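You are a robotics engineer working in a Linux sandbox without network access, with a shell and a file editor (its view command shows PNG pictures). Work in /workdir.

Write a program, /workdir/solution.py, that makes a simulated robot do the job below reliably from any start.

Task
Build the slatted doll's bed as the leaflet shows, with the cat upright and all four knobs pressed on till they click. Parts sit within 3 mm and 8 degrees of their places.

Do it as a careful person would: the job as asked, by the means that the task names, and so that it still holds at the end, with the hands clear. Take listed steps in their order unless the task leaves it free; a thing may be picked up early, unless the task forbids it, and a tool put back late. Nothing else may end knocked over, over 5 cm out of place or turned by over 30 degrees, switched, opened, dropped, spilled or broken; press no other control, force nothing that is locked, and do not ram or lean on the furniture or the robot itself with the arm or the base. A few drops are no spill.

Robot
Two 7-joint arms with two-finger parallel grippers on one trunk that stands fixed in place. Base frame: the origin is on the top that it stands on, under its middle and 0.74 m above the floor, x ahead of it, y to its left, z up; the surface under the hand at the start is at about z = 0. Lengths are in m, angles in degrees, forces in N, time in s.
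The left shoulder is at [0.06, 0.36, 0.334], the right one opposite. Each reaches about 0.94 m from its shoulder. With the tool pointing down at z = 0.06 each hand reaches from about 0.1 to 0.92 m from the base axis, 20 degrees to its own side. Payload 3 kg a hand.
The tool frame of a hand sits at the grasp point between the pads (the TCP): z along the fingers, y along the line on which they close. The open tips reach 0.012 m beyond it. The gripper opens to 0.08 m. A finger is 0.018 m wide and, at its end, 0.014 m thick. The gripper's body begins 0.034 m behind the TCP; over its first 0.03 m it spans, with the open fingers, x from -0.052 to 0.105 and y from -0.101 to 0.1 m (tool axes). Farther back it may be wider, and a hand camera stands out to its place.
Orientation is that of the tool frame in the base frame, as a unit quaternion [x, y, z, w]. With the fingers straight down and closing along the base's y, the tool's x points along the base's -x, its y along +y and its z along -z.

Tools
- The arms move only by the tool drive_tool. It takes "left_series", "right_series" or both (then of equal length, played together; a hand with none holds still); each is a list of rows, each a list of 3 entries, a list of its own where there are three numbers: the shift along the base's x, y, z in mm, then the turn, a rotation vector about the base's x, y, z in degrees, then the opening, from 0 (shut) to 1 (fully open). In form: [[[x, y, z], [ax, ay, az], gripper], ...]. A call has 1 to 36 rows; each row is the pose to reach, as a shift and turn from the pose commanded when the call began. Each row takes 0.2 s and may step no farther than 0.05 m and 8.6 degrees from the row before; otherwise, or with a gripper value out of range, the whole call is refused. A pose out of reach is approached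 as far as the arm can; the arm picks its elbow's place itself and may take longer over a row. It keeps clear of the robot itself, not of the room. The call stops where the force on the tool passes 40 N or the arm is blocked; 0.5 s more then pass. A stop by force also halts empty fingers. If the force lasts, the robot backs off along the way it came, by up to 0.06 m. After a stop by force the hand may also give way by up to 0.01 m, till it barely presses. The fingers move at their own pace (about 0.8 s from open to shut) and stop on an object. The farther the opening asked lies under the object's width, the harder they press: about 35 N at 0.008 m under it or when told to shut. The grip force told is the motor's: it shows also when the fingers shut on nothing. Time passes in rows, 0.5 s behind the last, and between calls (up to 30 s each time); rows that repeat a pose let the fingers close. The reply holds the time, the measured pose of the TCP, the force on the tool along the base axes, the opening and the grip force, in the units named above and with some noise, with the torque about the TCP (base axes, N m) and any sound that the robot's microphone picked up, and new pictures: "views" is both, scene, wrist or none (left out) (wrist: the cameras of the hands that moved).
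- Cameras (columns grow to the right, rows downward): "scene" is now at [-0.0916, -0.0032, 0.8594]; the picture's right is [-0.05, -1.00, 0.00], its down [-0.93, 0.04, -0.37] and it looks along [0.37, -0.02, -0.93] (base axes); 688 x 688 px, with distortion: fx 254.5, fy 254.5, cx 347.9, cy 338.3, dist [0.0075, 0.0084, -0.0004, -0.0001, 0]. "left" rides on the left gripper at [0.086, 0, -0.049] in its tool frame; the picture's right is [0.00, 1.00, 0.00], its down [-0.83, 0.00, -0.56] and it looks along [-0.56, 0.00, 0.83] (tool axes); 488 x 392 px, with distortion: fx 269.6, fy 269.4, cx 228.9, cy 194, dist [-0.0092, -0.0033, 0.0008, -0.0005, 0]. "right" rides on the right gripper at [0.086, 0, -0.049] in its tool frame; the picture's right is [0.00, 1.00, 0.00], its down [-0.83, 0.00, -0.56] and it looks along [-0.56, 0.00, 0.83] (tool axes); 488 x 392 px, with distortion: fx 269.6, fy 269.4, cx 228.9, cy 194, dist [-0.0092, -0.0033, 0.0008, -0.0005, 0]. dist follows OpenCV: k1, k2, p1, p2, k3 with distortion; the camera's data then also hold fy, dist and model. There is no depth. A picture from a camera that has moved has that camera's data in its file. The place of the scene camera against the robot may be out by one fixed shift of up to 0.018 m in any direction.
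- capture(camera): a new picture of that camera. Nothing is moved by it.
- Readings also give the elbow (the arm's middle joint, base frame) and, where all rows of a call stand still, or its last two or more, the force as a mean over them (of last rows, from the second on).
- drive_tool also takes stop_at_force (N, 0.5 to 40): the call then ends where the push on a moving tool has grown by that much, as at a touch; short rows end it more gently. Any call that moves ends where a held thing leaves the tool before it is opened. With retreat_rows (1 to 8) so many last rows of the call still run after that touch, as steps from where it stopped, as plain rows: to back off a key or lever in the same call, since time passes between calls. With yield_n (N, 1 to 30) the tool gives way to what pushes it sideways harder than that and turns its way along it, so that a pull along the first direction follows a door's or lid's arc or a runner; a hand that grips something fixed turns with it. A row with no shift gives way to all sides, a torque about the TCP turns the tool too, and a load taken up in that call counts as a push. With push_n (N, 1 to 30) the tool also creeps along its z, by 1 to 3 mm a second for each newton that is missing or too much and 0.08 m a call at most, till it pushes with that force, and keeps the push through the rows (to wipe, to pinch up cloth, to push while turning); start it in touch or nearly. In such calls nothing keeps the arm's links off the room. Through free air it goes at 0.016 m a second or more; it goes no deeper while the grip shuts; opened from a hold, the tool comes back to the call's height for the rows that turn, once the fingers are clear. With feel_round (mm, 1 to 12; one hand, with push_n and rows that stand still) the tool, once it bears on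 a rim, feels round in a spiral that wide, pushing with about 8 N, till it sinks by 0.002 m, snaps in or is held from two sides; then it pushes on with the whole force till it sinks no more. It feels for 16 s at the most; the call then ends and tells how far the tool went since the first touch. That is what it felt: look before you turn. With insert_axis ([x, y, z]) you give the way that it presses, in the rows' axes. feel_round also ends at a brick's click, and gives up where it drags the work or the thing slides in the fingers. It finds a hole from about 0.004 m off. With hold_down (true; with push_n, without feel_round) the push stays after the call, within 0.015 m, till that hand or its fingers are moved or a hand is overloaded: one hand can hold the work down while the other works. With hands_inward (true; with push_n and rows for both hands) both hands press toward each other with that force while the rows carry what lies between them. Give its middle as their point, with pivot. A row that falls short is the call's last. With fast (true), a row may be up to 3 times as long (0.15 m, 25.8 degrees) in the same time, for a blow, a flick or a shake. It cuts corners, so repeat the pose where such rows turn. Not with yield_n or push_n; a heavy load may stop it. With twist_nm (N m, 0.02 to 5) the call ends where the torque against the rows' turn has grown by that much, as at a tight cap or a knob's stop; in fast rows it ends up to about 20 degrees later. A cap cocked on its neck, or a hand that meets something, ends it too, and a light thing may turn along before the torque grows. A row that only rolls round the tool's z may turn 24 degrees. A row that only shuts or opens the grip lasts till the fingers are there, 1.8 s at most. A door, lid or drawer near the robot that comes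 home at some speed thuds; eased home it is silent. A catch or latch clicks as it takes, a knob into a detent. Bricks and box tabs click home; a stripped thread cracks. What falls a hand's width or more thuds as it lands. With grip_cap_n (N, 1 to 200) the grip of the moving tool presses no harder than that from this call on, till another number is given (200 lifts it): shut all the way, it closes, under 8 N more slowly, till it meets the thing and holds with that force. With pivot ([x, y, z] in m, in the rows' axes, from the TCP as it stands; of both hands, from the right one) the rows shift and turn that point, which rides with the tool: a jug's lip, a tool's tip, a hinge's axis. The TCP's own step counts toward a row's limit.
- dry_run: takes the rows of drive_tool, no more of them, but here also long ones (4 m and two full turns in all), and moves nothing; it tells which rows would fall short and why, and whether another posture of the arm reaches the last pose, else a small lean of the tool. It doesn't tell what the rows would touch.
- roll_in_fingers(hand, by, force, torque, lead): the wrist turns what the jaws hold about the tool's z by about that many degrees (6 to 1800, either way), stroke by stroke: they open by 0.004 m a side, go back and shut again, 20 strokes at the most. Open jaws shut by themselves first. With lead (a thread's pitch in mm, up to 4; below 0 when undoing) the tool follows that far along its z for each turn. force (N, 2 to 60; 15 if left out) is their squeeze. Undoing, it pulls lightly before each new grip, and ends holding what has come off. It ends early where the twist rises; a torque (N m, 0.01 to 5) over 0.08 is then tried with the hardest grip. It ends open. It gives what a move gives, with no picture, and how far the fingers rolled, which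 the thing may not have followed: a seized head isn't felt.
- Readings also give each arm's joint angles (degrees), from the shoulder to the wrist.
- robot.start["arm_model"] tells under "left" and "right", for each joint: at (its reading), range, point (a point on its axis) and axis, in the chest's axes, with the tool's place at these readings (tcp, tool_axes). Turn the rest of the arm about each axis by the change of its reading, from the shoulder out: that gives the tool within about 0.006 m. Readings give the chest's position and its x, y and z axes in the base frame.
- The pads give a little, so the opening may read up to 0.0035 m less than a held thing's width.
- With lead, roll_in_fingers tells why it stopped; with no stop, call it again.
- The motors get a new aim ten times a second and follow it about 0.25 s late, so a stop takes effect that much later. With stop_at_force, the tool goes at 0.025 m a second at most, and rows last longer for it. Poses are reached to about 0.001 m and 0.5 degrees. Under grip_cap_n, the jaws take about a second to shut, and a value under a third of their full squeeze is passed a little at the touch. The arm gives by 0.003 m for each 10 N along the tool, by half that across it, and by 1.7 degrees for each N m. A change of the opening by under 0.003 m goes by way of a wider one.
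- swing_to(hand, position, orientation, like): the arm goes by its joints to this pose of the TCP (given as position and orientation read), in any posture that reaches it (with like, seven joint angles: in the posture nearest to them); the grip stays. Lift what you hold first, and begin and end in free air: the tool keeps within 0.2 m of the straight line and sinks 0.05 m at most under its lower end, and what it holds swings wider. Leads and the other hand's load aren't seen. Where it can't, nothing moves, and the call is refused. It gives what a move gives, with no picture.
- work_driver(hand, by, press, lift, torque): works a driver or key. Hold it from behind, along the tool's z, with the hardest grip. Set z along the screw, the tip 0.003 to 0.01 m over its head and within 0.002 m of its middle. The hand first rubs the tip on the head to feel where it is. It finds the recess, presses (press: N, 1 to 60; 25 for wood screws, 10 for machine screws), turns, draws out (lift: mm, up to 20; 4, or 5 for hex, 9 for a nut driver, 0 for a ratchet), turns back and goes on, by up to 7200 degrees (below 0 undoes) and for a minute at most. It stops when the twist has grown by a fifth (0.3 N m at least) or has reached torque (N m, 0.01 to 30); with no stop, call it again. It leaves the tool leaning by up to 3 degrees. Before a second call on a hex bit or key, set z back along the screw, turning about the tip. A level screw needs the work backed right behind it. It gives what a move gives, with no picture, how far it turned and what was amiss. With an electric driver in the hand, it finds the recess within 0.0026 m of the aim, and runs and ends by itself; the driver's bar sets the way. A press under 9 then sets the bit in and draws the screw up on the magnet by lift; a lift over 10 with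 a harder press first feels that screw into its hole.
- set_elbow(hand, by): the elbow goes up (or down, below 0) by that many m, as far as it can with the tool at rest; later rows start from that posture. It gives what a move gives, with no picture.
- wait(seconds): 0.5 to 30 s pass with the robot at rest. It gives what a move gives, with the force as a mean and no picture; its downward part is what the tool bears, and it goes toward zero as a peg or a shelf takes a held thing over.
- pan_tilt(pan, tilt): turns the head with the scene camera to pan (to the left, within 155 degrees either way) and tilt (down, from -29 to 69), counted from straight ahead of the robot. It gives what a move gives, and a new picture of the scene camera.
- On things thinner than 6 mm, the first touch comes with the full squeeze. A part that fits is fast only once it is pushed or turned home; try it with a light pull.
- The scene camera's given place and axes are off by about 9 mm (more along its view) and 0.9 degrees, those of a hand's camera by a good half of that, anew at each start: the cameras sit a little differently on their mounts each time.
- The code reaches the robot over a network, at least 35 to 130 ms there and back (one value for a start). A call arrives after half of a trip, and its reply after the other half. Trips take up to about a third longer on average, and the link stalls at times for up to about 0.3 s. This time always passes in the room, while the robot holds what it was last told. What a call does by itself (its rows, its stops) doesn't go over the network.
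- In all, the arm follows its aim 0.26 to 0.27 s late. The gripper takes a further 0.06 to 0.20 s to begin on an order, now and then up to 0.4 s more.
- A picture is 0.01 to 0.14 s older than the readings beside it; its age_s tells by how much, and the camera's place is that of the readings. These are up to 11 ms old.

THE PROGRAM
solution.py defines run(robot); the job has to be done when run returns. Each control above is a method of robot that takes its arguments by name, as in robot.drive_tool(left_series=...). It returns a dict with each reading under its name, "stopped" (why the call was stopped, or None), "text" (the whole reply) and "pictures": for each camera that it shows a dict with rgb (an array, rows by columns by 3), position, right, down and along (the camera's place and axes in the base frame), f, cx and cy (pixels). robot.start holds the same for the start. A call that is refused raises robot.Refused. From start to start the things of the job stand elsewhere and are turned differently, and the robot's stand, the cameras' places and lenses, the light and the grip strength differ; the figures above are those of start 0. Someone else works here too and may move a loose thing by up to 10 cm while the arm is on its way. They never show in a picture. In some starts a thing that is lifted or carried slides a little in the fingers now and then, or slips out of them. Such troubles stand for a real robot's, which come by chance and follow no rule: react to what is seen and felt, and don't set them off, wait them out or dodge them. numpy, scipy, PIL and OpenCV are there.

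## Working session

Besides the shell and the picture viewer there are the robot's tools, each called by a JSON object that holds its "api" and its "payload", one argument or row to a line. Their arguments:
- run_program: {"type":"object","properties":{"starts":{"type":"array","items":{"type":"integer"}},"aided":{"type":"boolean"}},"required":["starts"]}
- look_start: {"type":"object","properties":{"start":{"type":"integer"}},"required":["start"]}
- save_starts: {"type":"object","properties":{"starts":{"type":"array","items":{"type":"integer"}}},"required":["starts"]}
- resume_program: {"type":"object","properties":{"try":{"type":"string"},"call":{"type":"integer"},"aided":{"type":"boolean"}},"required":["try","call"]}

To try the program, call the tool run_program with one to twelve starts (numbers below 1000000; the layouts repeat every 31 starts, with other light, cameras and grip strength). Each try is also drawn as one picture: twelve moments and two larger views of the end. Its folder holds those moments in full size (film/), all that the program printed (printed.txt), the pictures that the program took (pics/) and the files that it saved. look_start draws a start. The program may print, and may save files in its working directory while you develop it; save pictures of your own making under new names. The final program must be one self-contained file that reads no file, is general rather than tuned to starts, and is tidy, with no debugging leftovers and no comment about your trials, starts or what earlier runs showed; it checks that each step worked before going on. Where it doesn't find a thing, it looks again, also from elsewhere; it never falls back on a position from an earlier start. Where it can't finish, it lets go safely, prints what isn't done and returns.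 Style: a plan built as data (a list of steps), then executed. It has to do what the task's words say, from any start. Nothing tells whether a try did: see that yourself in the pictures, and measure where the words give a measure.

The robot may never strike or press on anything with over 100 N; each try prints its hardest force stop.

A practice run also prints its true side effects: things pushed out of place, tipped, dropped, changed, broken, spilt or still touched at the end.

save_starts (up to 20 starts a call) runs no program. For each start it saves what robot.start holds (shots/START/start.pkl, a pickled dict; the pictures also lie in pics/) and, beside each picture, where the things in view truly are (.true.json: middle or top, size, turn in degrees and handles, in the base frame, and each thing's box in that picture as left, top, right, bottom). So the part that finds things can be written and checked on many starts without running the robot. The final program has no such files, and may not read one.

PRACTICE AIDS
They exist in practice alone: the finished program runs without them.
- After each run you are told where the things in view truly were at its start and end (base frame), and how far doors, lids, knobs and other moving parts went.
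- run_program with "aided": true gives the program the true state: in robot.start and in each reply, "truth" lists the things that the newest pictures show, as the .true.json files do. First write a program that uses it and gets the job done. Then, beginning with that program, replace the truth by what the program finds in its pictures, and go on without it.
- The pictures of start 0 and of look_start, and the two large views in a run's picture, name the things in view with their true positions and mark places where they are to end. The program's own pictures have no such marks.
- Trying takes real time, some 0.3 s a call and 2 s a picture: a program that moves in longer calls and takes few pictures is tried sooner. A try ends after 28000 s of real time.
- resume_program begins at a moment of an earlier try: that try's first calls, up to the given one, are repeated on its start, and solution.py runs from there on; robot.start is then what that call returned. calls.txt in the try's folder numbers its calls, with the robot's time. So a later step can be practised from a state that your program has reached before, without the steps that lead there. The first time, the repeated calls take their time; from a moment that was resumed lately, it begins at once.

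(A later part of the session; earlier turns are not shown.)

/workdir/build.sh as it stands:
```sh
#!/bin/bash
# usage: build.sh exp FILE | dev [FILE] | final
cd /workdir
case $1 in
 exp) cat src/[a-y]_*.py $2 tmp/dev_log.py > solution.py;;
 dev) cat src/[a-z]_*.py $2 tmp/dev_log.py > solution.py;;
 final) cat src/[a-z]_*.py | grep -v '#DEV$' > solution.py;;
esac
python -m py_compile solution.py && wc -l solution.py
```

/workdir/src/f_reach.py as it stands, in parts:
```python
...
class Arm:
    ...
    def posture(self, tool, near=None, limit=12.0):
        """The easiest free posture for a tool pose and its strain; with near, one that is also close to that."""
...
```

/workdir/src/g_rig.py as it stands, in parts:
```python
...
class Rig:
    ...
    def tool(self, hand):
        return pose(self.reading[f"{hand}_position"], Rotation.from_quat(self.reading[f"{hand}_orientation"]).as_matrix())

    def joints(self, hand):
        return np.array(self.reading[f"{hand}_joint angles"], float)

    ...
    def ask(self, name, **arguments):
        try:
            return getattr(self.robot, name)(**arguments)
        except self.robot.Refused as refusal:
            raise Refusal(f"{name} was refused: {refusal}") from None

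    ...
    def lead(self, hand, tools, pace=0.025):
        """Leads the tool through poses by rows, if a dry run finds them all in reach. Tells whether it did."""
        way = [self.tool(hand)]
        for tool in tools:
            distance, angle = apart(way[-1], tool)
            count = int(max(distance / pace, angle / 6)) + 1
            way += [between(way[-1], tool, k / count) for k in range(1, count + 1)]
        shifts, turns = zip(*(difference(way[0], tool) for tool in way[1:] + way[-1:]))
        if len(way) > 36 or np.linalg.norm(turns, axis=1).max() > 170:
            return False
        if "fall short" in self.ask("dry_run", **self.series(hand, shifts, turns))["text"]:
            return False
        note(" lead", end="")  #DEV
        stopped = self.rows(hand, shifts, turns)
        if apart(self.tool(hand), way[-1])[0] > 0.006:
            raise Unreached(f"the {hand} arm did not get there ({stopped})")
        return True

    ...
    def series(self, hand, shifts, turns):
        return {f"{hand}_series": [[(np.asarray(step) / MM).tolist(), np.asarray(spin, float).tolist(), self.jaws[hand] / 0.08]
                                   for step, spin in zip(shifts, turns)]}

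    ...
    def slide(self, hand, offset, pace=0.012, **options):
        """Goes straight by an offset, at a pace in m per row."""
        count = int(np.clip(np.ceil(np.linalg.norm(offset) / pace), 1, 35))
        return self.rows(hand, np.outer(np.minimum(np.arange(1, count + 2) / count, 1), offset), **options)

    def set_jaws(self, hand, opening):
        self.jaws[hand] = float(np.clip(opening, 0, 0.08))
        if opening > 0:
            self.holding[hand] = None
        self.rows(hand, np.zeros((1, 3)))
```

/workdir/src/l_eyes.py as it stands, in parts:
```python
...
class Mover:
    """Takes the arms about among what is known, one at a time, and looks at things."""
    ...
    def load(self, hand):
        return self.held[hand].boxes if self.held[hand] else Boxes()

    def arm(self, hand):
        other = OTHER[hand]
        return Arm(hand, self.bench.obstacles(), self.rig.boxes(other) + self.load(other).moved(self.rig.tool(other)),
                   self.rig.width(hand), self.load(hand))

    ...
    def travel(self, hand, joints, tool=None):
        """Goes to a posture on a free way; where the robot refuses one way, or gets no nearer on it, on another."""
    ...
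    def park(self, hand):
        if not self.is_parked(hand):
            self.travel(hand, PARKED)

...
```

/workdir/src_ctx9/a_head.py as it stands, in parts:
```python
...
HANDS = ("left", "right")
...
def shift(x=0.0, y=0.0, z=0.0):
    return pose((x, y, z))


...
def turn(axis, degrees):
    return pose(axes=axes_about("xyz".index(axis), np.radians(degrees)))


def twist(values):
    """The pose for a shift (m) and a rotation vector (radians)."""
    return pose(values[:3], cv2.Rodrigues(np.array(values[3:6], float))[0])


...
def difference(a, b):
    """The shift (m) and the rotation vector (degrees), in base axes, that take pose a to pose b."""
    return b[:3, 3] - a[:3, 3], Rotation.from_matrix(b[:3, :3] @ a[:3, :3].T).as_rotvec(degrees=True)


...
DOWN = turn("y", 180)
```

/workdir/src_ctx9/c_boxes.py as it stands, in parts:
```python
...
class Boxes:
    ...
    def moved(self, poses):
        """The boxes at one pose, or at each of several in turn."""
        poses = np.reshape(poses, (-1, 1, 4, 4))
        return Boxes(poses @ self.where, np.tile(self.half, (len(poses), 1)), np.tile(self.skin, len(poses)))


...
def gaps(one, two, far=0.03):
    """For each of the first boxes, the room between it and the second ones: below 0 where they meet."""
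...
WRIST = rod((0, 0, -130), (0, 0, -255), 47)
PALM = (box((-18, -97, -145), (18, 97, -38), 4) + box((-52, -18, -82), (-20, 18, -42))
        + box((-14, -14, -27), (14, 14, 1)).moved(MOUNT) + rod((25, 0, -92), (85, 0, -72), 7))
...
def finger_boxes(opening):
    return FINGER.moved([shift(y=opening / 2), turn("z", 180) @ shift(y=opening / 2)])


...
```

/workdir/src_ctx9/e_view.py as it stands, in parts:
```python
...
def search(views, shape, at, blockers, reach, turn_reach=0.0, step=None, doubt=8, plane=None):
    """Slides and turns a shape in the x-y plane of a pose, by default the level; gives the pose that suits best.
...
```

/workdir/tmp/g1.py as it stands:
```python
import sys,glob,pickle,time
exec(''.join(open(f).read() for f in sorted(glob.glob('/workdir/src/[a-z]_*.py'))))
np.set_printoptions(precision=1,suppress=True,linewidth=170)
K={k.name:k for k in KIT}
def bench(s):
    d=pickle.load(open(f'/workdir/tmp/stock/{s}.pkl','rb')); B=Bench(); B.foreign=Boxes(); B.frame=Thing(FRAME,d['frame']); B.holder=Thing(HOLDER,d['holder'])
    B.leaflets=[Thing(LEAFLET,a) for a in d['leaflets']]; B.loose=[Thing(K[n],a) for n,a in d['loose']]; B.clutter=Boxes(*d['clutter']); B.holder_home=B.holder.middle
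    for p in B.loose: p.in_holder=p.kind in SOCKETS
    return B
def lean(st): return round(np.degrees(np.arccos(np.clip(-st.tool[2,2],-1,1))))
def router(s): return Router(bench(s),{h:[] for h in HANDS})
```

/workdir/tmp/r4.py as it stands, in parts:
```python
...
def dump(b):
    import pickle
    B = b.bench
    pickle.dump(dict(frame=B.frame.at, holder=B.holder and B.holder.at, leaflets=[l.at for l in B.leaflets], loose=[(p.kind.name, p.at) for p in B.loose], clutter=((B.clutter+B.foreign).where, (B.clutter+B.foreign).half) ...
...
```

```bash
cd /workdir && python - <<'EOF'
import glob,re,collections
picks=collections.Counter(); drops=[]
for f in sorted(glob.glob('runs/0[23]*_start*/log.txt')):
    last=None; n=0
    for line in open(f):
        m=re.match(r'(lath|slat|tall post|short post|panel|head rail|foot rail|ball knob|flat knob) (\[|rest|pluck)',line)
        if m:
            last=m.group(1)
            if ' w' in line and re.search(r' w-?\d',line): picks[last]+=1; n+=1
        if 'Dropped' in line: drops.append((f.split('/')[1],last,n,line.strip()[:70]))
print(picks,sum(picks.values()))
for d in drops: print(d)
EOF
cat tmp/r2.py; cat src/i_find.py
```

```text
Counter({'lath': 253, 'slat': 156, 'short post': 89, 'tall post': 77, 'ball knob': 63, 'flat knob': 59, 'panel': 53, 'head rail': 38, 'foot rail': 35}) 823
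('028_start1', 'lath', 1, "! Dropped('left') 121.8 [ 0.283 -0.009  0.092]")
('028_start1', 'lath', 2, "! Dropped('left') 253.8 [ 0.357 -0.066  0.14 ]")
('028_start3', 'lath', 1, "! Dropped('right') 134.4 [0.29  0.131 0.092]")
('028_start5', 'lath', 1, "! Dropped('left') 114.7 [ 0.261 -0.07   0.094]")
('028_start6', 'lath', 2, "! Dropped('left') 166.1 [ 0.108 -0.178  0.292]")
('028_start6', 'lath', 5, "! Dropped('left') 278.0 [ 0.311 -0.255  0.135]")
('029_start27', 'lath', 2, "! Dropped('right') 184.2 [0.199 0.219 0.429]")
('029_start3102', 'lath', 5, "! Dropped('right') 260.1 [ 0.366 -0.146  0.131]")
('029_start3102', 'foot rail', 17, "! Dropped('right') 845.1 [ 0.537 -0.37   0.056]")
('029_start6219', 'panel', 17, "! Dropped('right') 1098.2 [ 0.426 -0.159  0.055]")
('030_start15', 'lath', 5, "! Dropped('left') 296.6 [ 0.264 -0.207  0.057]")
('030_start15', 'foot rail', 17, "! Dropped('right') 810.6 [ 0.492 -0.208  0.177]")
('034_start9312', 'short post', 13, "! Dropped('left') 1207.7 [0.332 0.937 0.115]")
('034_start9326', 'head rail', 12, "! Dropped('right') 557.6 [ 0.429 -0.224  0.054]")
('034_start9330', 'slat', 14, "! Dropped('right') 926.1 [0.26  0.122 0.24 ]")


np.set_printoptions(suppress=True, linewidth=200)
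def dump(b):
    import pickle
    B = b.bench
    pickle.dump(dict(frame=B.frame.at, holder=B.holder and B.holder.at, leaflets=[l.at for l in B.leaflets], loose=[(p.kind.name, p.at) for p in B.loose], clutter=((B.clutter+B.foreign).where, (B.clutter+B.foreign).half), cams={h: (c.mount_error, c.tints) for h, c in b.rig.cameras.items()}), open('stock.pkl', 'wb'))

MOST_FAILURES = 14
PLAN = PLAN[:1]
_go = Builder.go_above
_rnd = {}
def _go_above(self, stance):
    hand = stance.hand
    if not _rnd:
        _rnd.update(r=np.random.default_rng(int(abs(self.bench.frame.at[0, 3]) * 1e6)), n=0)
    r = _rnd['r']
    if self.held[hand] and _rnd['n'] < 5 and r.uniform() < 0.6:
        _rnd['n'] += 1
        self.park(OTHER[hand])
        way = [self.rig.joints(hand)] + self.arm(hand).way(self.rig.joints(hand), stance.above, self.random)
        P = link_poses(hand, np.array(way))[:, 6, :3, 3]
        d = np.append(0, np.linalg.norm(np.diff(P, axis=0), axis=1).cumsum()); u = r.uniform(0.15, 0.95) * d[-1]
        k = np.searchsorted(d, u)
        for q in way[1:k]: self.rig.swing(hand, q)
        self.rig.swing(hand, way[k - 1] + (u - d[k - 1]) / (d[k] - d[k - 1]) * (way[k] - way[k - 1]))
        self.rig.set_jaws(hand, 0.06)
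        raise Dropped(hand)
    _go(self, stance)
Builder.go_above = _go_above


# ---------------------------------------------------------------- finding things in pictures

CELL = 0.0025
WHOLE_TABLE = np.array([[-0.1, -0.85], [0.75, 1.1]])
LIKELY, SURE = 0.42, 0.62
UNEXPECTED, EXPECTED = 0.3, 0.55
FREE_SPREAD = (0.004, 0.004, 0.004, 0.08, 0.08, 0.08)


def overhead(views, paint, height, region, blockers):
    """A map of a level: how much of the paint the pictures show at each cell, and how many of them show the cell."""
    xs, ys = (np.arange(low, high, CELL) for low, high in region.T)
    votes, count = np.zeros((2, len(xs), len(ys)), np.float32)
    corners = np.stack(np.meshgrid(region[0, 0] + CELL * (np.arange(len(xs) // 4 + 1) * 4 + 1.5),
                                   region[0, 1] + CELL * (np.arange(len(ys) // 4 + 1) * 4 + 1.5), height,
                                   indexing="ij"), -1)[:, :, 0]
    for view in views:
        pixels = cv2.resize(np.float32(view.project(corners)), None, fx=4, fy=4)[:len(xs), :len(ys)]
        shown = cv2.remap(view.uncovered(blockers), pixels, None, cv2.INTER_LINEAR)
        votes += shown * sample(likeness(view.colours, paint), pixels)
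        count += shown
    return votes, count


def footprint(shape, at):
    """A mask of the cells that a shape covers from above, about its middle."""
    size = int(shape.radius / CELL) + 5
    mask = np.zeros((2 * size + 1,) * 2, np.uint8)
    pieces = shape.hulls or np.split(shape.corners, len(shape.boxes))
    for piece in pieces:
        cells = ((piece - shape.middle) @ at[:2, :3].T / CELL + size)[:, ::-1]
        cv2.fillConvexPoly(mask, cv2.convexHull((cells * 16).astype(np.int32)), 1, shift=4)
    return mask


def proposals(views, kind, rest, region, blockers, most):
    """The poses, in one way of resting, at which patches of the kind's paint have its outline: a list for each."""
    middle = apply(rest, kind.shape.middle)
    votes, count = overhead(views, kind.paint, middle[2] + 0.2 * (middle[2] - rest_height(kind, rest)), region, blockers)
    share = votes / (count + 0.6)
    lever = np.linalg.norm((apply(rest, kind.shape.corners) - middle)[:, :2], axis=1).max()
    period = 360 / kind.alike if abs(rest[2, 2]) > 0.9 else 360
    yaws = np.arange(0, period, min(30.0, np.degrees(0.011 / lever)))
    best, best_yaw = np.zeros((2,) + share.shape, np.float32)
    for yaw in yaws:
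        mask = footprint(kind.shape, turn("z", yaw) @ rest)
        inner = cv2.erode(mask, np.ones((2, 2))) if mask.sum() > 60 else mask
        ring = cv2.dilate(mask, np.ones((7, 7))) - cv2.dilate(mask, np.ones((3, 3)))
        match = cv2.filter2D(share, -1, np.float32(inner / inner.sum() - 0.8 * ring / ring.sum()))
        best_yaw[match > best] = yaw
        best = np.maximum(best, match)
    cells = np.argwhere((best == ndimage.maximum_filter(best, 9)) & (best > max(0.15, 0.25 * best.max())))
    cells = sorted(cells, key=lambda cell: -best[tuple(cell)])[:most]
    flips = (0, 180) if period > 180 else (0,)
    return [[shift(*region[0] + CELL * cell) @ turn("z", best_yaw[tuple(cell)] + flip) @ shift(*-middle[:2]) @ rest
             for flip in flips] for cell in cells]


def rest_height(kind, at):
    return apply(at, np.concatenate(kind.shape.hulls or [kind.shape.corners]))[:, 2].min()


def paint_share(views, kind, at, blockers):
    """How much of a thing that the pictures can show has its paint, and how many pictures' worth they show."""
    cores = kind.shape.cores
    sizes = cores.half.prod(1)
    random = np.random.default_rng(0)
    which = random.choice(len(cores), 60, p=sizes / sizes.sum())
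    points = apply(at, cores.where[which, :3, 3] + random.uniform(-1, 1, (60, 3)) * np.maximum(cores.half[which] - 0.002, 0))
    shares = [np.zeros(0)]
    for view in views:
        pixels = view.project(points)
        shown = view.inside(pixels) & ~hidden(points, view.camera[:3, 3], view.body + blockers)
        shares.append(likeness(sample(view.colours, pixels[None])[0], kind.paint)[shown])
    shares = np.concatenate(shares)
    return float(shares.sum() / (len(shares) + 3)), len(shares) / len(points)


def best_views(views, kind, at, blockers, most=4):
    """The pictures that show most of a thing's edges, for its size in them."""
    worth = [len(visible_edges(view, kind.shape, at, blockers, 4.0)[0]) for view in views]
    return [views[k] for k in np.argsort(worth)[::-1][:most] if worth[k] >= 4]


def borne_out(views, kind, at, blockers, agreement, trust):
    """How well pictures bear out a thing's pose (0 to 1), by its fitted edges, its outline and its paint. Glare and
    shade hide the paint, so for a thing that is expected there, a greater share (trust) is granted without it."""
    painted, shown = paint_share(views, kind, at, blockers)
    outline = search(views, kind.shape, at, blockers, 0.0)[1]
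    print('   ', kind.name, at[:3, 3].round(3), round(at[2, 2], 2), 'agree %.2f outline %.2f paint %.2f shown %.1f' % (agreement, outline, painted, shown)) if VERBOSE > 1 else 0  #DEV
    return (agreement + outline) / 2 * min(1.0, trust + painted) * min(1.0, 0.65 + shown / 4)


def follow(views, kind, at, blockers, reach, turn_reach, trust=UNEXPECTED):
    """Fixes a resting thing that is about at a pose. Gives its pose and how well the pictures bear it out (0 to 1)."""
    views = best_views(views, kind, at, blockers)
    if not views:
        return at, 0.0
    turns = turn_reach > 0 and (kind.alike < ROUND or abs(at[2, 2]) < 0.9)
    at = search(views, kind.shape, at, blockers, reach, turn_reach * turns)[0]
    spread = np.multiply(LEVEL_SPREAD, [1, 1, max(turns, 1e-3)])
    values, _, agreement = fit(lambda v: [(view, view.camera, kind.shape, on_level(at, v), blockers) for view in views], spread)
    return on_level(at, values), borne_out(views, kind, on_level(at, values), blockers, agreement, trust)


def follow_freely(views, kind, at, blockers, spread=FREE_SPREAD, trust=UNEXPECTED):
    """The same for a thing that may also be higher, lower or tilted."""
    def placed(values):
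        return at @ shift(*kind.shape.middle) @ twist(values) @ shift(*-kind.shape.middle)

    values, _, agreement = fit(lambda v: [(view, view.camera, kind.shape, placed(v), blockers) for view in views],
                               spread, (6.0, 4.0, 2.5, 1.5))
    return placed(values), borne_out(views, kind, placed(values), blockers, agreement, trust)


def track_frame(views, at, blockers):
    """The frame's pose from close by, where it was last seen or a few millimetres off; and how sure that is."""
    def fitted(start, reaches):
        values, _, agreement = fit(lambda v: [(view, view.camera, FRAME.shape, on_level(start, v), blockers)
                                              for view in views], [0.002, 0.002, 0.005], reaches)
        return on_level(start, values), agreement

    found = fitted(at, (4.0, 2.5, 1.5))
    if found[1] < 0.8:
        slid = search(views, FRAME.shape, at, blockers, 0.009, 4.0)[0]
        found = max(found, fitted(slid, (3.0, 2.0, 1.5)), key=lambda item: item[1])
    return found


def find(views, kind, blockers, region=WHOLE_TABLE, wanted=1, least=LIKELY):
    """The likeliest poses of so many things of a kind, as (score, pose)."""
    found = []
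    for rest in kind.rests:
        for guesses in proposals(views, kind, rest, region, blockers, wanted + 4):
            for guess in guesses:
                lever = np.linalg.norm(np.ptp(apply(guess, kind.shape.corners)[:, :2], axis=0)) / 2
                at, score = follow(views, kind, guess, blockers, 0.006, min(45.0, np.degrees(0.014 / lever)))
                found = distinct(kind, found + [(score, at)])
            if sum(score > SURE for score, _ in found) >= wanted:
                return found[:wanted]
    return [(score, at) for score, at in found[:wanted] if score > least]


def painted_points(views, paint, region, blockers, same_paint):
    """Points in space that the pictures show in a paint for which no known thing accounts, and how surely."""
    lines = [np.arange(low, high, 0.004) for low, high in (*region.T, (0.003, 0.14))]
    points = np.stack(np.meshgrid(*lines), -1).reshape(-1, len(lines[2]), 3).astype(np.float32)
    votes = []
    for view in views:
        pixels, painted = view.project(points), likeness(view.colours, paint)
        against = (1 - painted) * (0.6 + 1.4 * likeness(view.colours, "table"))
        vote = sample(np.float32(painted * view.uncovered(same_paint) - against), pixels)
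        votes.append((vote * view.inside(pixels)).ravel().astype(np.float32))
    keep = np.maximum(votes, 0).sum(0) > 1.5
    points = points.reshape(-1, 3)[keep]
    merit = sum(vote[keep] * ~hidden(points, view.camera[:3, 3], view.body + blockers) for view, vote in zip(views, votes))
    return points[merit > 1.5], merit[merit > 1.5]


def streaks(points, merit, length, most=3):
    """The middles and directions of the straight streaks, of about this length, that hold most of the points."""
    random, found = np.random.default_rng(0), []
    while len(found) < most and len(points) > 15:
        best = np.zeros(len(points))
        for a, b in points[random.integers(len(points), size=(300, 2))]:
            along = (points - (a + b) / 2) @ unit(b - a)
            aside = np.linalg.norm(points - (a + b) / 2 - np.outer(along, unit(b - a)), axis=1)
            weights = merit * np.exp(-(aside / 0.014) ** 4) * (np.abs(along) < 0.6 * length)
            best = weights if weights.sum() > best.sum() else best
        middle = np.average(points, 0, best)
        way = np.linalg.eigh(np.cov(points.T, aweights=best))[1][:, 2]
        found.append((middle + way * np.percentile((points[best > 0.5] - middle) @ way, (1, 99)).mean(), way))
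        points, merit = points[best < 0.01], merit[best < 0.01]
    return found


def find_tumbled(views, kind, blockers, same_paint, region):
    """The likeliest pose of a part that may lie on other things or lean against them, as (score, pose)."""
    shape, found = kind.shape, [(0.0, None)]
    sizes = np.ptp(shape.corners, axis=0)
    for middle, way in streaks(*painted_points(views, kind.paint, region, blockers, same_paint), sizes.max()):
        across = unit(np.cross(UP, way) + 1e-6)
        streak = np.array([way, across, np.cross(way, across)]).T
        for rest, flip in itertools.product(kind.rests, (0, 180)):
            long = rest[:3, shape.long_axis]
            at = turn("z", flip - np.degrees(np.arctan2(long[1], long[0]))) @ pose(axes=rest[:3, :3]) @ shift(*-shape.middle)
            is_long = sizes.max() > 0.06 and abs(long[2]) < 0.5
            at = pose(middle, streak if is_long else np.eye(3)) @ at
            some = best_views(views, kind, at, blockers, 5)
            if some and not (flip and kind.alike == 2 and rest[2, 2] > 0.9):
                for first, reach, turn_reach in ((1, 0.012, 30 * is_long), (2, 0.012, 6), (0, 0.016, 6), (1, 0.004, 15 * is_long)):
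                    plane = pose(apply(at, shape.middle), np.roll(streak if is_long else np.eye(3), -first, 1))
                    at = search(some, shape, at, blockers, reach, turn_reach, plane=plane)[0]
                at, score = follow_freely(some, kind, at, blockers)
                height, gap = rest_height(kind, at), gaps(shape.cores.moved(at), blockers).min()
                if height > -0.003 and gap > -0.0075 and min(height, gap) < 0.006:
                    found.append((score, at))
        if max(score for score, _ in found) > SURE:
            break
    return max(found, key=lambda item: item[0])


def distinct(kind, found):
    """The surest first, and none that takes the room of a surer one."""
    kept, cores = [], kind.shape.cores
    for score, at in sorted(found, key=lambda item: -item[0]):
        if all(gaps(cores.moved(at), cores.moved(other)).min() > -0.002 for _, other in kept):
            kept.append((score, at))
    return kept


def find_leaflets(views):
    """The leaflets that stand along the far side of the table."""
    def best(at, *reaches):
        some = best_views(views, LEAFLET, at, Boxes(), 4)
        return search(some, LEAFLET.shape, at, Boxes(), *reaches, doubt=100) if some else (at, 0.0)

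    def apart_from(found, distance):
        kept = []
        for at, score in sorted(found, key=lambda item: -item[1]):
            if all(np.abs(at[:2, 3] - other[:2, 3]).max() > distance for other, _ in kept):
                kept.append((at, score))
        return kept

    rough = [best(shift(x, y), 0.055, 5.0, 0.007) for x in (0.47, 0.56, 0.65) for y in np.arange(-0.9, 1.0, 0.1)]
    exact = [best(at, 0.014, 2.0, 0.002) for at, _ in apart_from(rough, 0.015)[:12]]
    print('leaflets', [(at[:2, 3].round(3).tolist(), round(score, 2)) for at, score in apart_from(exact, 0.015)[:6]]) if VERBOSE else 0  #DEV
    return [at for at, score in apart_from(exact, 0.4) if score > 0.25]


def find_clutter(views, known):
    """Boxes over whatever else lies on the table: low ones over narrow patches, tall ones over wide patches."""
    region = np.array([[0.0, WHOLE_TABLE[0, 1]], [0.7, WHOLE_TABLE[1, 1]]])
    votes, count = overhead(views, "table", 0.015, region, known.grown(0.002))
    mask = cv2.morphologyEx(np.uint8((votes < 0.25 * count) & (count > 0.9)), cv2.MORPH_OPEN, np.ones((3, 3)))
    labels, count = ndimage.label(mask)
    inset = ndimage.distance_transform_edt(mask) * CELL
    patches, boxes = [np.argwhere(labels == k + 1) for k in range(count)], Boxes()
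    while patches:
        cells = patches.pop()
        middle, size, angle = cv2.minAreaRect(np.float32(cells))
        if len(cells) < 0.7 * size[0] * size[1] and min(size) * CELL > 0.03:
            along = cells[:, np.ptp(cells, axis=0).argmax()]
            patches += [cells[along <= along.mean()], cells[along > along.mean()]]
            continue
        height = 0.17 if inset[tuple(cells.T)].max() > 0.025 else 0.032
        at = shift(*region[0] + CELL * np.array(middle), height / 2) @ turn("z", angle)
        is_shadow = gaps(Boxes(at, (0, 0, height / 2)), known)[0] < 0.018 and min(size) * CELL < 0.025
        if not is_shadow:
            boxes += Boxes(at, ((size[0] + 1) * CELL / 2, (size[1] + 1) * CELL / 2, height / 2))
    return boxes
```

```bash
cd /workdir; cp -r src src_ctx10; cat src/b_kin.py src/c_boxes.py; cat tmp/dev_log.py
```

```text
# ---------------------------------------------------------------- the arms' geometry

SIDE = {"left": -1.0, "right": 1.0}
SHOULDER = {"left": np.array([0.06, 0.36, 0.334]), "right": np.array([0.06, -0.36, 0.334])}
UPPER_ARM = np.array([0.0825, 0, 0.316])
FOREARM = np.array([-0.0825, 0, 0.384])
WRIST_TO_TOOL = np.array([-0.088, 0, 0.207])
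JOINT_LOW = np.array([-164.0, -99, -164, 6, -164, -33, -209])
JOINT_HIGH = np.array([164.0, 99, 164, 172.5, 164, 160, 119])
JOINT_COMFORT = np.array([20.0, 20, 20, 12, 20, 15, 20])


def link_poses(hand, joints):
    """For rows of joint angles in degrees, the pose of the link after each joint; the last is the tool's."""
    q = np.radians(np.atleast_2d(joints))
    links, axes, point = np.tile(np.eye(4), (len(q), 7, 1, 1)), np.eye(3), SHOULDER[hand]
    for k, offset in enumerate((None, None, None, UPPER_ARM, FOREARM, None, WRIST_TO_TOOL)):
        point = point if offset is None else point + axes @ offset
        axes = axes @ (axes_about(1, q[:, k]) if k % 2 else axes_about(2, SIDE[hand] * q[:, k]))
        links[:, k, :3, :3], links[:, k, :3, 3] = axes, point
    return links


def tool_pose(hand, joints):
    return link_poses(hand, joints)[0, 6]


def postures(hand, tool, step=4.0):
    """Rows of joint angles, within the joints' ranges, that put the tool at this pose."""
    side = SIDE[hand]
    q7 = np.radians(np.arange(JOINT_LOW[6] + 1, JOINT_HIGH[6], step))
    hand_axes = tool[:3, :3] @ axes_about(2, -side * q7)
    reach = tool[:3, 3] - hand_axes @ WRIST_TO_TOOL - SHOULDER[hand]
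    upper, fore = np.linalg.norm(UPPER_ARM), np.linalg.norm(FOREARM)
    cosine = ((reach ** 2).sum(1) - upper ** 2 - fore ** 2) / (2 * upper * fore)
    q4 = np.arctan2(*UPPER_ARM[::2]) - np.arctan2(*FOREARM[::2]) + np.arccos(np.clip(cosine, -1, 1))
    in_forearm = axes_about(1, -q4) @ UPPER_ARM + FOREARM
    in_hand = np.einsum("nji,nj->ni", hand_axes, reach)
    sine = -in_hand[:, 1] / np.where(np.abs(in_forearm[:, 0]) < 1e-9, 1e-9, in_forearm[:, 0])
    keep = (np.abs(cosine) < 1) & (np.abs(sine) <= 1)
    q7, q4, hand_axes, in_forearm, in_hand, sine = (
        np.concatenate([v[keep]] * 2) for v in (q7, q4, hand_axes, in_forearm, in_hand, sine))
    q5 = np.arcsin(sine)
    q5[len(q5) // 2:] = np.pi - q5[len(q5) // 2:]
    q6 = np.arctan2(in_forearm[:, 0] * np.cos(q5), in_forearm[:, 2]) - np.arctan2(in_hand[:, 0], in_hand[:, 2])
    arm = hand_axes @ axes_about(1, -q6) @ axes_about(2, -q5) @ axes_about(1, -q4)
    rows = []
    for lean in (1, -1):
        q1 = np.arctan2(lean * arm[:, 1, 2], lean * arm[:, 0, 2])
        q2 = lean * np.arccos(np.clip(arm[:, 2, 2], -1, 1))
        q3 = np.arctan2(lean * arm[:, 2, 1], -lean * arm[:, 2, 0])
        rows.append(np.degrees(np.stack([side * q1, q2, side * q3, q4, side * q5, q6, q7], 1)))
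    rows = np.concatenate(rows)
    middle = (JOINT_LOW + JOINT_HIGH) / 2
    rows = wrap(rows - middle) + middle
    return rows[((rows > JOINT_LOW) & (rows < JOINT_HIGH)).all(1)]


def strain(joints):
    """How awkward postures are: near the joints' ends, twisted, or with the wrist nearly straight."""
    room = np.minimum(joints - JOINT_LOW, JOINT_HIGH - joints)
    return ((np.maximum(0, 1 - room / JOINT_COMFORT) ** 2).sum(-1) * 8 + (joints[..., 2] / 45) ** 2
            + (joints[..., 4] / 110) ** 2 + np.maximum(0, np.abs(joints[..., 4]) - 95) / 3 + np.maximum(0, 1 - joints[..., 3] / 50) * 4)


def nearest_posture(hand, tool, joints):
    """The posture for this pose that the arm would come to from these joint angles, or None."""
    rows = postures(hand, tool, 2.0)
    if not len(rows):
        return None
    return rows[((((rows - joints) / 25) ** 2).sum(1) + strain(rows)).argmin()]


# ---------------------------------------------------------------- boxes: what takes up room and hides things

class Boxes:
    """Boxes by pose and half size, each with a rounded skin of its own thickness."""

    def __init__(self, where=(), half=(), skin=0.0):
        self.where = np.reshape(np.asarray(where, float), (-1, 4, 4))
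        self.half = np.reshape(np.asarray(half, float), (-1, 3))
        self.skin = np.zeros(len(self.half)) + skin

    def __len__(self):
        return len(self.half)

    def __getitem__(self, index):
        return Boxes(self.where[index], self.half[index], self.skin[index])

    def __add__(self, other):
        return Boxes(np.concatenate([self.where, other.where]), np.concatenate([self.half, other.half]),
                     np.concatenate([self.skin, other.skin]))

    def grown(self, by):
        return Boxes(self.where, self.half, self.skin + by)

    def moved(self, poses):
        """The boxes at one pose, or at each of several in turn."""
        poses = np.reshape(poses, (-1, 1, 4, 4))
        return Boxes(poses @ self.where, np.tile(self.half, (len(poses), 1)), np.tile(self.skin, len(poses)))


def joined(boxes):
    return sum(boxes, Boxes())


def box(low, high, skin=0.0):
    """A box between two corners, in mm."""
    corners = np.array([low, high]) * MM
    return Boxes(shift(*corners.mean(0)), np.abs(corners[1] - corners[0]) / 2, skin * MM)


def rod(start, end, radius):
    """A rod with round ends between two points, in mm."""
    start, end = np.array(start) * MM, np.array(end) * MM
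    axes = Rotation.align_vectors([end - start], [(0, 0, 1)])[0].as_matrix()
    return Boxes(pose((start + end) / 2, axes), (0, 0, np.linalg.norm(end - start) / 2), radius * MM)


def nearest_within(where, half, points):
    own = np.einsum("...ji,...j->...i", where[..., :3, :3], points - where[..., :3, 3])
    return where[..., :3, 3] + np.einsum("...ij,...j->...i", where[..., :3, :3], np.clip(own, -half, half))


def gaps(one, two, far=0.03):
    """For each of the first boxes, the room between it and the second ones: below 0 where they meet."""
    out = np.full(len(one), far)
    if not len(one) or not len(two):
        return out
    middles = one.where[:, :3, 3]
    own = (middles - two.where[:, None, :3, 3]) @ two.where[:, :3, :3]
    rough = np.linalg.norm(np.maximum(np.abs(own) - two.half[:, None], 0), axis=2) - two.skin[:, None]
    j, i = np.nonzero(rough - np.linalg.norm(one.half, axis=1) - one.skin < far)
    a, b = one[i], two[j]
    on_b = b.where[:, :3, 3]
    for _ in range(3):
        on_a = nearest_within(a.where, a.half, on_b)
        on_b = nearest_within(b.where, b.half, on_a)
    axes_a, axes_b = a.where[:, :3, :3].transpose(0, 2, 1), b.where[:, :3, :3].transpose(0, 2, 1)
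    crossed = np.cross(axes_a[:, :, None], axes_b[:, None]).reshape(-1, 9, 3)
    ways = np.concatenate([axes_a, axes_b, crossed, (on_b - on_a)[:, None]], 1)
    lengths = np.linalg.norm(ways, axis=2)
    room = (np.abs(ways @ (b.where[:, :3, 3:] - a.where[:, :3, 3:]))
            - np.abs(ways @ a.where[:, :3, :3]) @ a.half[:, :, None]
            - np.abs(ways @ b.where[:, :3, :3]) @ b.half[:, :, None])[..., 0]
    room = np.where(lengths > 1e-6, room / np.maximum(lengths, 1e-6), -1).max(1)
    np.minimum.at(out, i, room - a.skin - b.skin)
    return out


def room_at(poses, boxes, others, far=0.03):
    """For each pose (or row of poses) of some boxes, the least room between them and others."""
    return gaps(boxes.moved(poses), others, far).reshape(len(poses), -1).min(1)


def hidden(points, eye, boxes, slack=0.0):
    """Which of the points lie behind one of the boxes, seen from the eye."""
    out = np.zeros(len(points), bool)
    rays = points - eye
    lengths = np.linalg.norm(rays, axis=1)
    short = 1 - (max(slack, 0) * 2 + 0.5 * MM) / lengths
    half = boxes.half + boxes.skin[:, None] + slack
    towards, sizes = boxes.where[:, :3, 3] - eye, np.linalg.norm(half, axis=1)
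    along = towards @ (rays / lengths[:, None]).T
    aside = (towards ** 2).sum(1)[:, None] - along ** 2
    j, i = np.nonzero((aside < sizes[:, None] ** 2) & (along > -sizes[:, None]) & (along < lengths + sizes[:, None]))
    axes = boxes.where[:, :3, :3]
    start, way = -np.einsum("bji,bj->bi", axes, towards)[j], np.einsum("bji,bj->bi", axes[j], rays[i])
    way[np.abs(way) < 1e-9] = 1e-9
    one, two = (-half[j] - start) / way, (half[j] - start) / way
    enter, leave = np.minimum(one, two).max(1), np.maximum(one, two).min(1)
    out[i[(enter < leave) & (enter > 0) & (enter < short[i])]] = True
    return out


# ---------------------------------------------------------------- the robot's body

MOUNT = shift(0.086, 0, -0.049) @ turn("y", -34.2) @ turn("z", 90)
TABLE = box((-400, -2000, -300), (1200, 2000, 0))
MAST = box((-70, -25, 70), (70, 25, 106), 2) + rod((0, 0, 0), (0, 0, 35), 46) + rod((0, 0, 100), (-160, 0, 850), 17)
PEDESTAL = (box((-154, -85, 0), (25, 85, 12), 10) + box((-110, -25, 0), (10, 25, 25), 60)
            + rod((0, 0, 0), (0, 0, 270), 64))
PEDESTALS = joined(PEDESTAL.moved(shift(*SHOULDER[hand][:2])) for hand in HANDS)
LINKS = {hand: {0: rod((0, -70, 0), (0, 70, 0), 62),
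                2: rod((0, 0, 0), (0, 0, 220), 62) + rod((0, 0, 220), (82, 0, 316), 62),
                3: rod((0, -55, 0), (0, 55, 0), 58) + rod((0, 0, 0), (-82, 0, 100), 62),
                4: (rod((0, 0, -280), (0, 0, -220), 60) + rod((0, 50 * side, -200), (0, 85 * side, -30), 42)
                    + rod((0, 0, 0), (0, 84 * side, 0), 53)),
                5: rod((0, 0, 0), (-88, 0, 0), 48)} for hand, side in SIDE.items()}
WRIST = rod((0, 0, -130), (0, 0, -255), 47)
PALM = (box((-18, -97, -145), (18, 97, -38), 4) + box((-52, -18, -82), (-20, 18, -42))
        + box((-14, -14, -27), (14, 14, 1)).moved(MOUNT) + rod((25, 0, -92), (85, 0, -72), 7))
FINGER = (box((-9, 0, -5.5), (9, 14.5, 12)) + box((-10.5, 13, -34), (10.5, 26.5, -22))
          + box((-10, -10, -36), (10, 0, -2)).moved(shift(0, 0.0145, 0.012) @ turn("x", 19.4)))
PAD = np.array([(x, 0, z) for x in np.arange(-8.5, 9) for z in np.arange(-4.5, 12)]) * MM
PAD_MIDDLE = PAD.mean(0)


def finger_boxes(opening):
    return FINGER.moved([shift(y=opening / 2), turn("z", 180) @ shift(y=opening / 2)])


def hand_boxes(opening):
    return finger_boxes(opening) + PALM + WRIST.grown(0.004)


def arm_boxes(hand, joints):
    poses = link_poses(hand, joints)
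    return joined(link.moved(poses[:, k]) for k, link in LINKS[hand].items())


# ---- dev logging
import pickle as _pickle, time as _time
class _Log:
    def __init__(self, robot):
        self._r = robot; self.start = robot.start; self.Refused = robot.Refused
        self._f = open('log.pkl', 'wb'); self._n = 0
        _pickle.dump(('start', {}, robot.start), self._f); self._f.flush()
    def __getattr__(self, name):
        fn = getattr(self._r, name)
        def call(**kw):
            try:
                out = fn(**kw)
            except self.Refused as e:
                _pickle.dump((name, kw, {'refused': str(e)}), self._f); self._f.flush()
                raise
            self._n += 1
            _pickle.dump((name, kw, out), self._f); self._f.flush()
            return out
        return call
_run = run
def run(robot):
    return _run(_Log(robot))
```

```bash
cd /workdir && cat > tmp/h1.py <<'EOF'


def run(robot):
    import pickle
    m = Mover(robot); rig = m.rig; rnd = np.random.default_rng(0); out = []
    for hand in HANDS:
        rig.slide(hand, (0, 0, max(0.001, 0.40 - rig.tool(hand)[2, 3])), 0.04)
        rig.set_jaws(hand, 0.03)
    def go(hand, tool):
        q = m.arm(hand).posture(tool, limit=25.0)[0]
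        print(hand, None if q is None else q.round())
        m.travel(hand, q, tool)
    for name, lean in (('facing', 90), ('square', 45)):
        for rollL, rollR in ((0, 90), (0, 0)):
            m.park('right')
            L = shift(0.42, 0, 0.36) @ turn('x', -lean) @ DOWN @ turn('z', rollL)
            R0 = shift(0.42, 0, 0.36) @ turn('x', lean) @ DOWN @ turn('z', rollR)
            try:
                go('left', L); go('right', R0 @ shift(z=-0.17))
            except Exception as e:
                print(name, rollL, rollR, repr(e)); continue
            start = rig.tool('right')
            for k in range(70):
                R = R0 @ twist(np.r_[rnd.uniform(-1, 1, 2) * 0.05 * (k > 0), 0, rnd.uniform(-1, 1, 3) * 0.3 * (k > 0)])
                zs = np.arange(-0.17, 0.03, 0.006)
                way = [R @ shift(z=z) for z in zs]
                shifts, turns = zip(*(difference(start, t) for t in way))
                text = rig.ask('dry_run', **rig.series('right', shifts, turns))['text']
                out.append((name, rig.tool('left'), rig.joints('left'), rig.joints('right'), np.array(way), text))
            print(out[-70][-1][:300])
    pickle.dump(out, open('probe.pkl', 'wb'))
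EOF
./build.sh exp tmp/h1.py
```

```text
2541 solution.py
```

{"api": "run_program", "payload": {
  "starts": [0]
}}

```text
start 0: the program ran to its end; ended at 71 s after 308 calls; force stops 0; side effects: none; picture: runs/035_start0/film.png
truly, at the start (base frame, m): doll bed frame middle [0.315, 0.071, 0.025], turned -93.0 degrees; bed lath middle [0.301, -0.094, 0.006], turned -90.0 degrees; bed lath middle [0.286, -0.163, 0.006], turned -95.0 degrees; bed lath middle [0.305, -0.217, 0.006], turned -90.0 degrees; bed lath middle [0.129, -0.014, 0.006], turned 0.0 degrees; bed lath middle [0.146, -0.214, 0.006], turned 174.0 degrees; headboard slat middle [0.346, 0.407, 0.06], turned -85.0 degrees; headboard slat middle [0.35, 0.356, 0.06], turned -85.0 degrees; headboard slat middle [0.354, 0.304, 0.06], turned -85.0 degrees; headboard slat middle [0.358, 0.252, 0.06], turned -85.0 degrees; footboard panel middle [0.29, 0.327, 0.04], turned -85.0 degrees; tall bed post middle [0.407, 0.412, 0.069], turned -85.0 degrees; tall bed post middle [0.412, 0.361, 0.069], turned -85.0 degrees; head rail middle [0.425, -0.178, 0.008], turned -170.0 degrees; short bed post middle [0.474, 0.4, 0.043], turned -10.0 degrees; short bed post middle [0.187, 0.266, 0.043], turned -83.0 degrees
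truly, at the end (base frame, m): doll bed frame middle [0.315, 0.071, 0.025], turned -93.0 degrees; bed lath middle [0.301, -0.094, 0.006], turned -90.0 degrees; bed lath middle [0.286, -0.163, 0.006], turned -95.0 degrees; bed lath middle [0.305, -0.217, 0.006], turned -90.0 degrees; bed lath middle [0.129, -0.014, 0.006], turned 0.0 degrees; bed lath middle [0.146, -0.214, 0.006], turned 174.0 degrees; headboard slat middle [0.346, 0.407, 0.06], turned -85.0 degrees; headboard slat middle [0.35, 0.356, 0.06], turned -85.0 degrees; headboard slat middle [0.354, 0.304, 0.06], turned -85.0 degrees; headboard slat middle [0.358, 0.252, 0.06], turned -85.0 degrees; footboard panel middle [0.29, 0.327, 0.04], turned -85.0 degrees; tall bed post middle [0.407, 0.412, 0.069], turned -85.0 degrees; tall bed post middle [0.412, 0.361, 0.069], turned -85.0 degrees; head rail middle [0.425, -0.178, 0.008], turned -170.0 degrees; short bed post middle [0.474, 0.4, 0.043], turned -10.0 degrees; short bed post middle [0.187, 0.266, 0.043], turned -83.0 degrees
left [119. -79. -75. 148.  70.   2. -52.]
right [ 55. -30. -55. 156.  76.  69.  44.]
every row is in reach
left [119. -79. -75. 148.  70.   2. -52.]
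right [ 55. -30. -55. 156.  76.  69. -46.]
every row is in reach
left [ 35. -17.   3. 142.  60.  41.  -4.]
right [ 27. -34.  -7. 139.  43.  63.  95.]
every row is in reach
left [ 35. -17.   3. 142.  60.  41.  -4.]
right [ 27. -34.  -7. 139.  43.  63.   5.]
every row is in reach
```

```bash
cd /workdir/tmp && cat > h2.py <<'EOF'
from g1 import *
import re,collections
out=pickle.load(open('/workdir/runs/035_start0/probe.pkl','rb'))
print(collections.Counter(re.sub(r'[\d.]+','N',o[-1])[:200] for o in out).most_common(8))
F=finger_boxes(0.03); P=PALM+WRIST
rows=[]
for name,L,qL,qR,way,text in out:
    m=re.search(r'rows? (\d+)',text)
    k=int(m.group(1))-1 if 'fall short' in text else None
    t=way[-1 if k is None else k]
    ok=way[-1] if k is None else way[max(0,k-1)]
    def g(t): return [gaps(a.moved(t),b.moved(L),0.1).min()*1e3 for a,b in((F,F),(F,P),(P,F),(P,P))]
    rows.append((name,k,g(ok),g(t)))
for r in rows[::7]: print(r[0],r[1],np.array(r[2]),np.array(r[3]))
print('least accepted',np.array([r[2] for r in rows]).min(0))
EOF
python h2.py
```

```text
[('every row is in reach', 268), ('right hand would fall short: row N, N (row N: joint N at its end (N is at the shoulder); short by N m and N degrees; another posture of the arm reaches the last pose)', 2), ('right hand would fall short: row N, N, N, N, N, N, N, N (row N: the arm would meet the other arm; short by N m and N degrees; another posture of the arm reaches the last pose)', 2), ('right hand would fall short: row N, N, N (row N: joint N at its end (N is at the shoulder); short by N m and N degrees; another posture of the arm reaches the last pose)', 1), ('right hand would fall short: row N (row N: joint N at its end (N is at the shoulder); short by N m and N degrees; another posture of the arm reaches the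 last pose)', 1), ('right hand would fall short: row N, N, N, N, N, N, N (row N: joint N at its end (N is at the shoulder); short by N m and N degrees; another posture of the arm reaches the last pose)', 1), ('right hand would fall short: row N, N (row N: the arm would meet the other arm; short by N m and N degrees; no clear posture reaches the last pose from here; it does with the tool turned by [N, N, N] ', 1), ('right hand would fall short: row N, N, N, N (row N: the arm would meet the other arm; short by N m and N degrees; no clear posture reaches the last pose from here; it does with the tool turned by [N, ', 1)]
facing None [18.8 -5.9 -5.9 40.1] [18.8 -5.9 -5.9 40.1]
facing None [  7.6 -12.1 -10.3  29.6] [  7.6 -12.1 -10.3  29.6]
facing None [-8.1 -7.6 -6.6 32.8] [-8.1 -7.6 -6.6 32.8]
facing None [  9.  -12.4 -13.8  15.1] [  9.  -12.4 -13.8  15.1]
facing None [ 8.6 -6.9 -9.5 24.2] [ 8.6 -6.9 -9.5 24.2]
facing None [-6.8 -2.6 -9.2 30.9] [-6.8 -2.6 -9.2 30.9]
facing None [-1.  -8.2 -4.3 31.7] [-1.  -8.2 -4.3 31.7]
facing None [-2.2 -4.6 -7.7 24.1] [-2.2 -4.6 -7.7 24.1]
facing None [-4.  -4.1 -1.7 39.9] [-4.  -4.1 -1.7 39.9]
facing None [-14.6 -10.8 -13.3  29.8] [-14.6 -10.8 -13.3  29.8]
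facing None [-15.4  -5.9  -5.9  39.9] [-15.4  -5.9  -5.9  39.9]
facing None [ 6.4  4.2 -6.5 35.7] [ 6.4  4.2 -6.5 35.7]
facing None [  0.3 -11.  -16.1  21. ] [  0.3 -11.  -16.1  21. ]
facing None [-4.2 -9.2 -9.3 32.8] [-4.2 -9.2 -9.3 32.8]
facing None [-6.8 -6.8 -6.5 37.7] [-6.8 -6.8 -6.5 37.7]
facing None [ 5.2 -1.  -7.6 27.3] [ 5.2 -1.  -7.6 27.3]
facing None [ -6.5 -11.2 -19.6  19. ] [ -6.5 -11.2 -19.6  19. ]
facing None [ -7.2 -10.2 -12.   26.1] [ -7.2 -10.2 -12.   26.1]
facing None [  7.4  -1.2 -10.2  10.1] [  7.4  -1.2 -10.2  10.1]
facing None [ -9.2 -10.7 -10.6  24.5] [ -9.2 -10.7 -10.6  24.5]
square None [  4.9  24.  -32.2 -36. ] [  4.9  24.  -32.2 -36. ]
square None [  0.6  24.  -39.8 -13.5] [  0.6  24.  -39.8 -13.5]
square None [ -5.7  37.4 -12.4 -26.8] [ -5.7  37.4 -12.4 -26.8]
square None [ 21.8  64.   -5.3 -31.1] [ 21.8  64.   -5.3 -31.1]
square None [ -4.9  20.5 -32.5 -17. ] [ -4.9  20.5 -32.5 -17. ]
square None [ -9.8  34.1 -20.3  -2. ] [ -9.8  34.1 -20.3  -2. ]
square 30 [  4.  -21.4  -5.6 -46.2] [  4.  -20.6  -6.5 -46.2]
square None [ -0.5  31.3 -19.2 -24.1] [ -0.5  31.3 -19.2 -24.1]
square 28 [ -1.6 -24.8   8.2 -48.2] [ -1.9 -23.3   2.2 -48.2]
square None [  2.8 -24.8 -29.6 -23.7] [  2.8 -24.8 -29.6 -23.7]
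square None [-10.5  -7.4 -32.4 -44.1] [-10.5  -7.4 -32.4 -44.1]
square None [  1.8   6.9 -16.1 -30.8] [  1.8   6.9 -16.1 -30.8]
square None [-12.  -14.1 -27.  -35.2] [-12.  -14.1 -27.  -35.2]
square None [ 18.5  31.4  -0.3 -18.5] [ 18.5  31.4  -0.3 -18.5]
square None [16.4 -5.4 11.  -5.7] [16.4 -5.4 11.  -5.7]
square None [ -6.6  -1.6 -13.  -31.7] [ -6.6  -1.6 -13.  -31.7]
square None [  2.4  16.6 -23.8 -43.4] [  2.4  16.6 -23.8 -43.4]
square None [  6.1  -8.3   2.7 -25.3] [  6.1  -8.3   2.7 -25.3]
square None [  3.5  38.6 -11.4 -24.7] [  3.5  38.6 -11.4 -24.7]
square None [  9.3  -9.2 -18.3 -31.2] [  9.3  -9.2 -18.3 -31.2]
least accepted [-17.2 -32.5 -39.8 -59. ]
```

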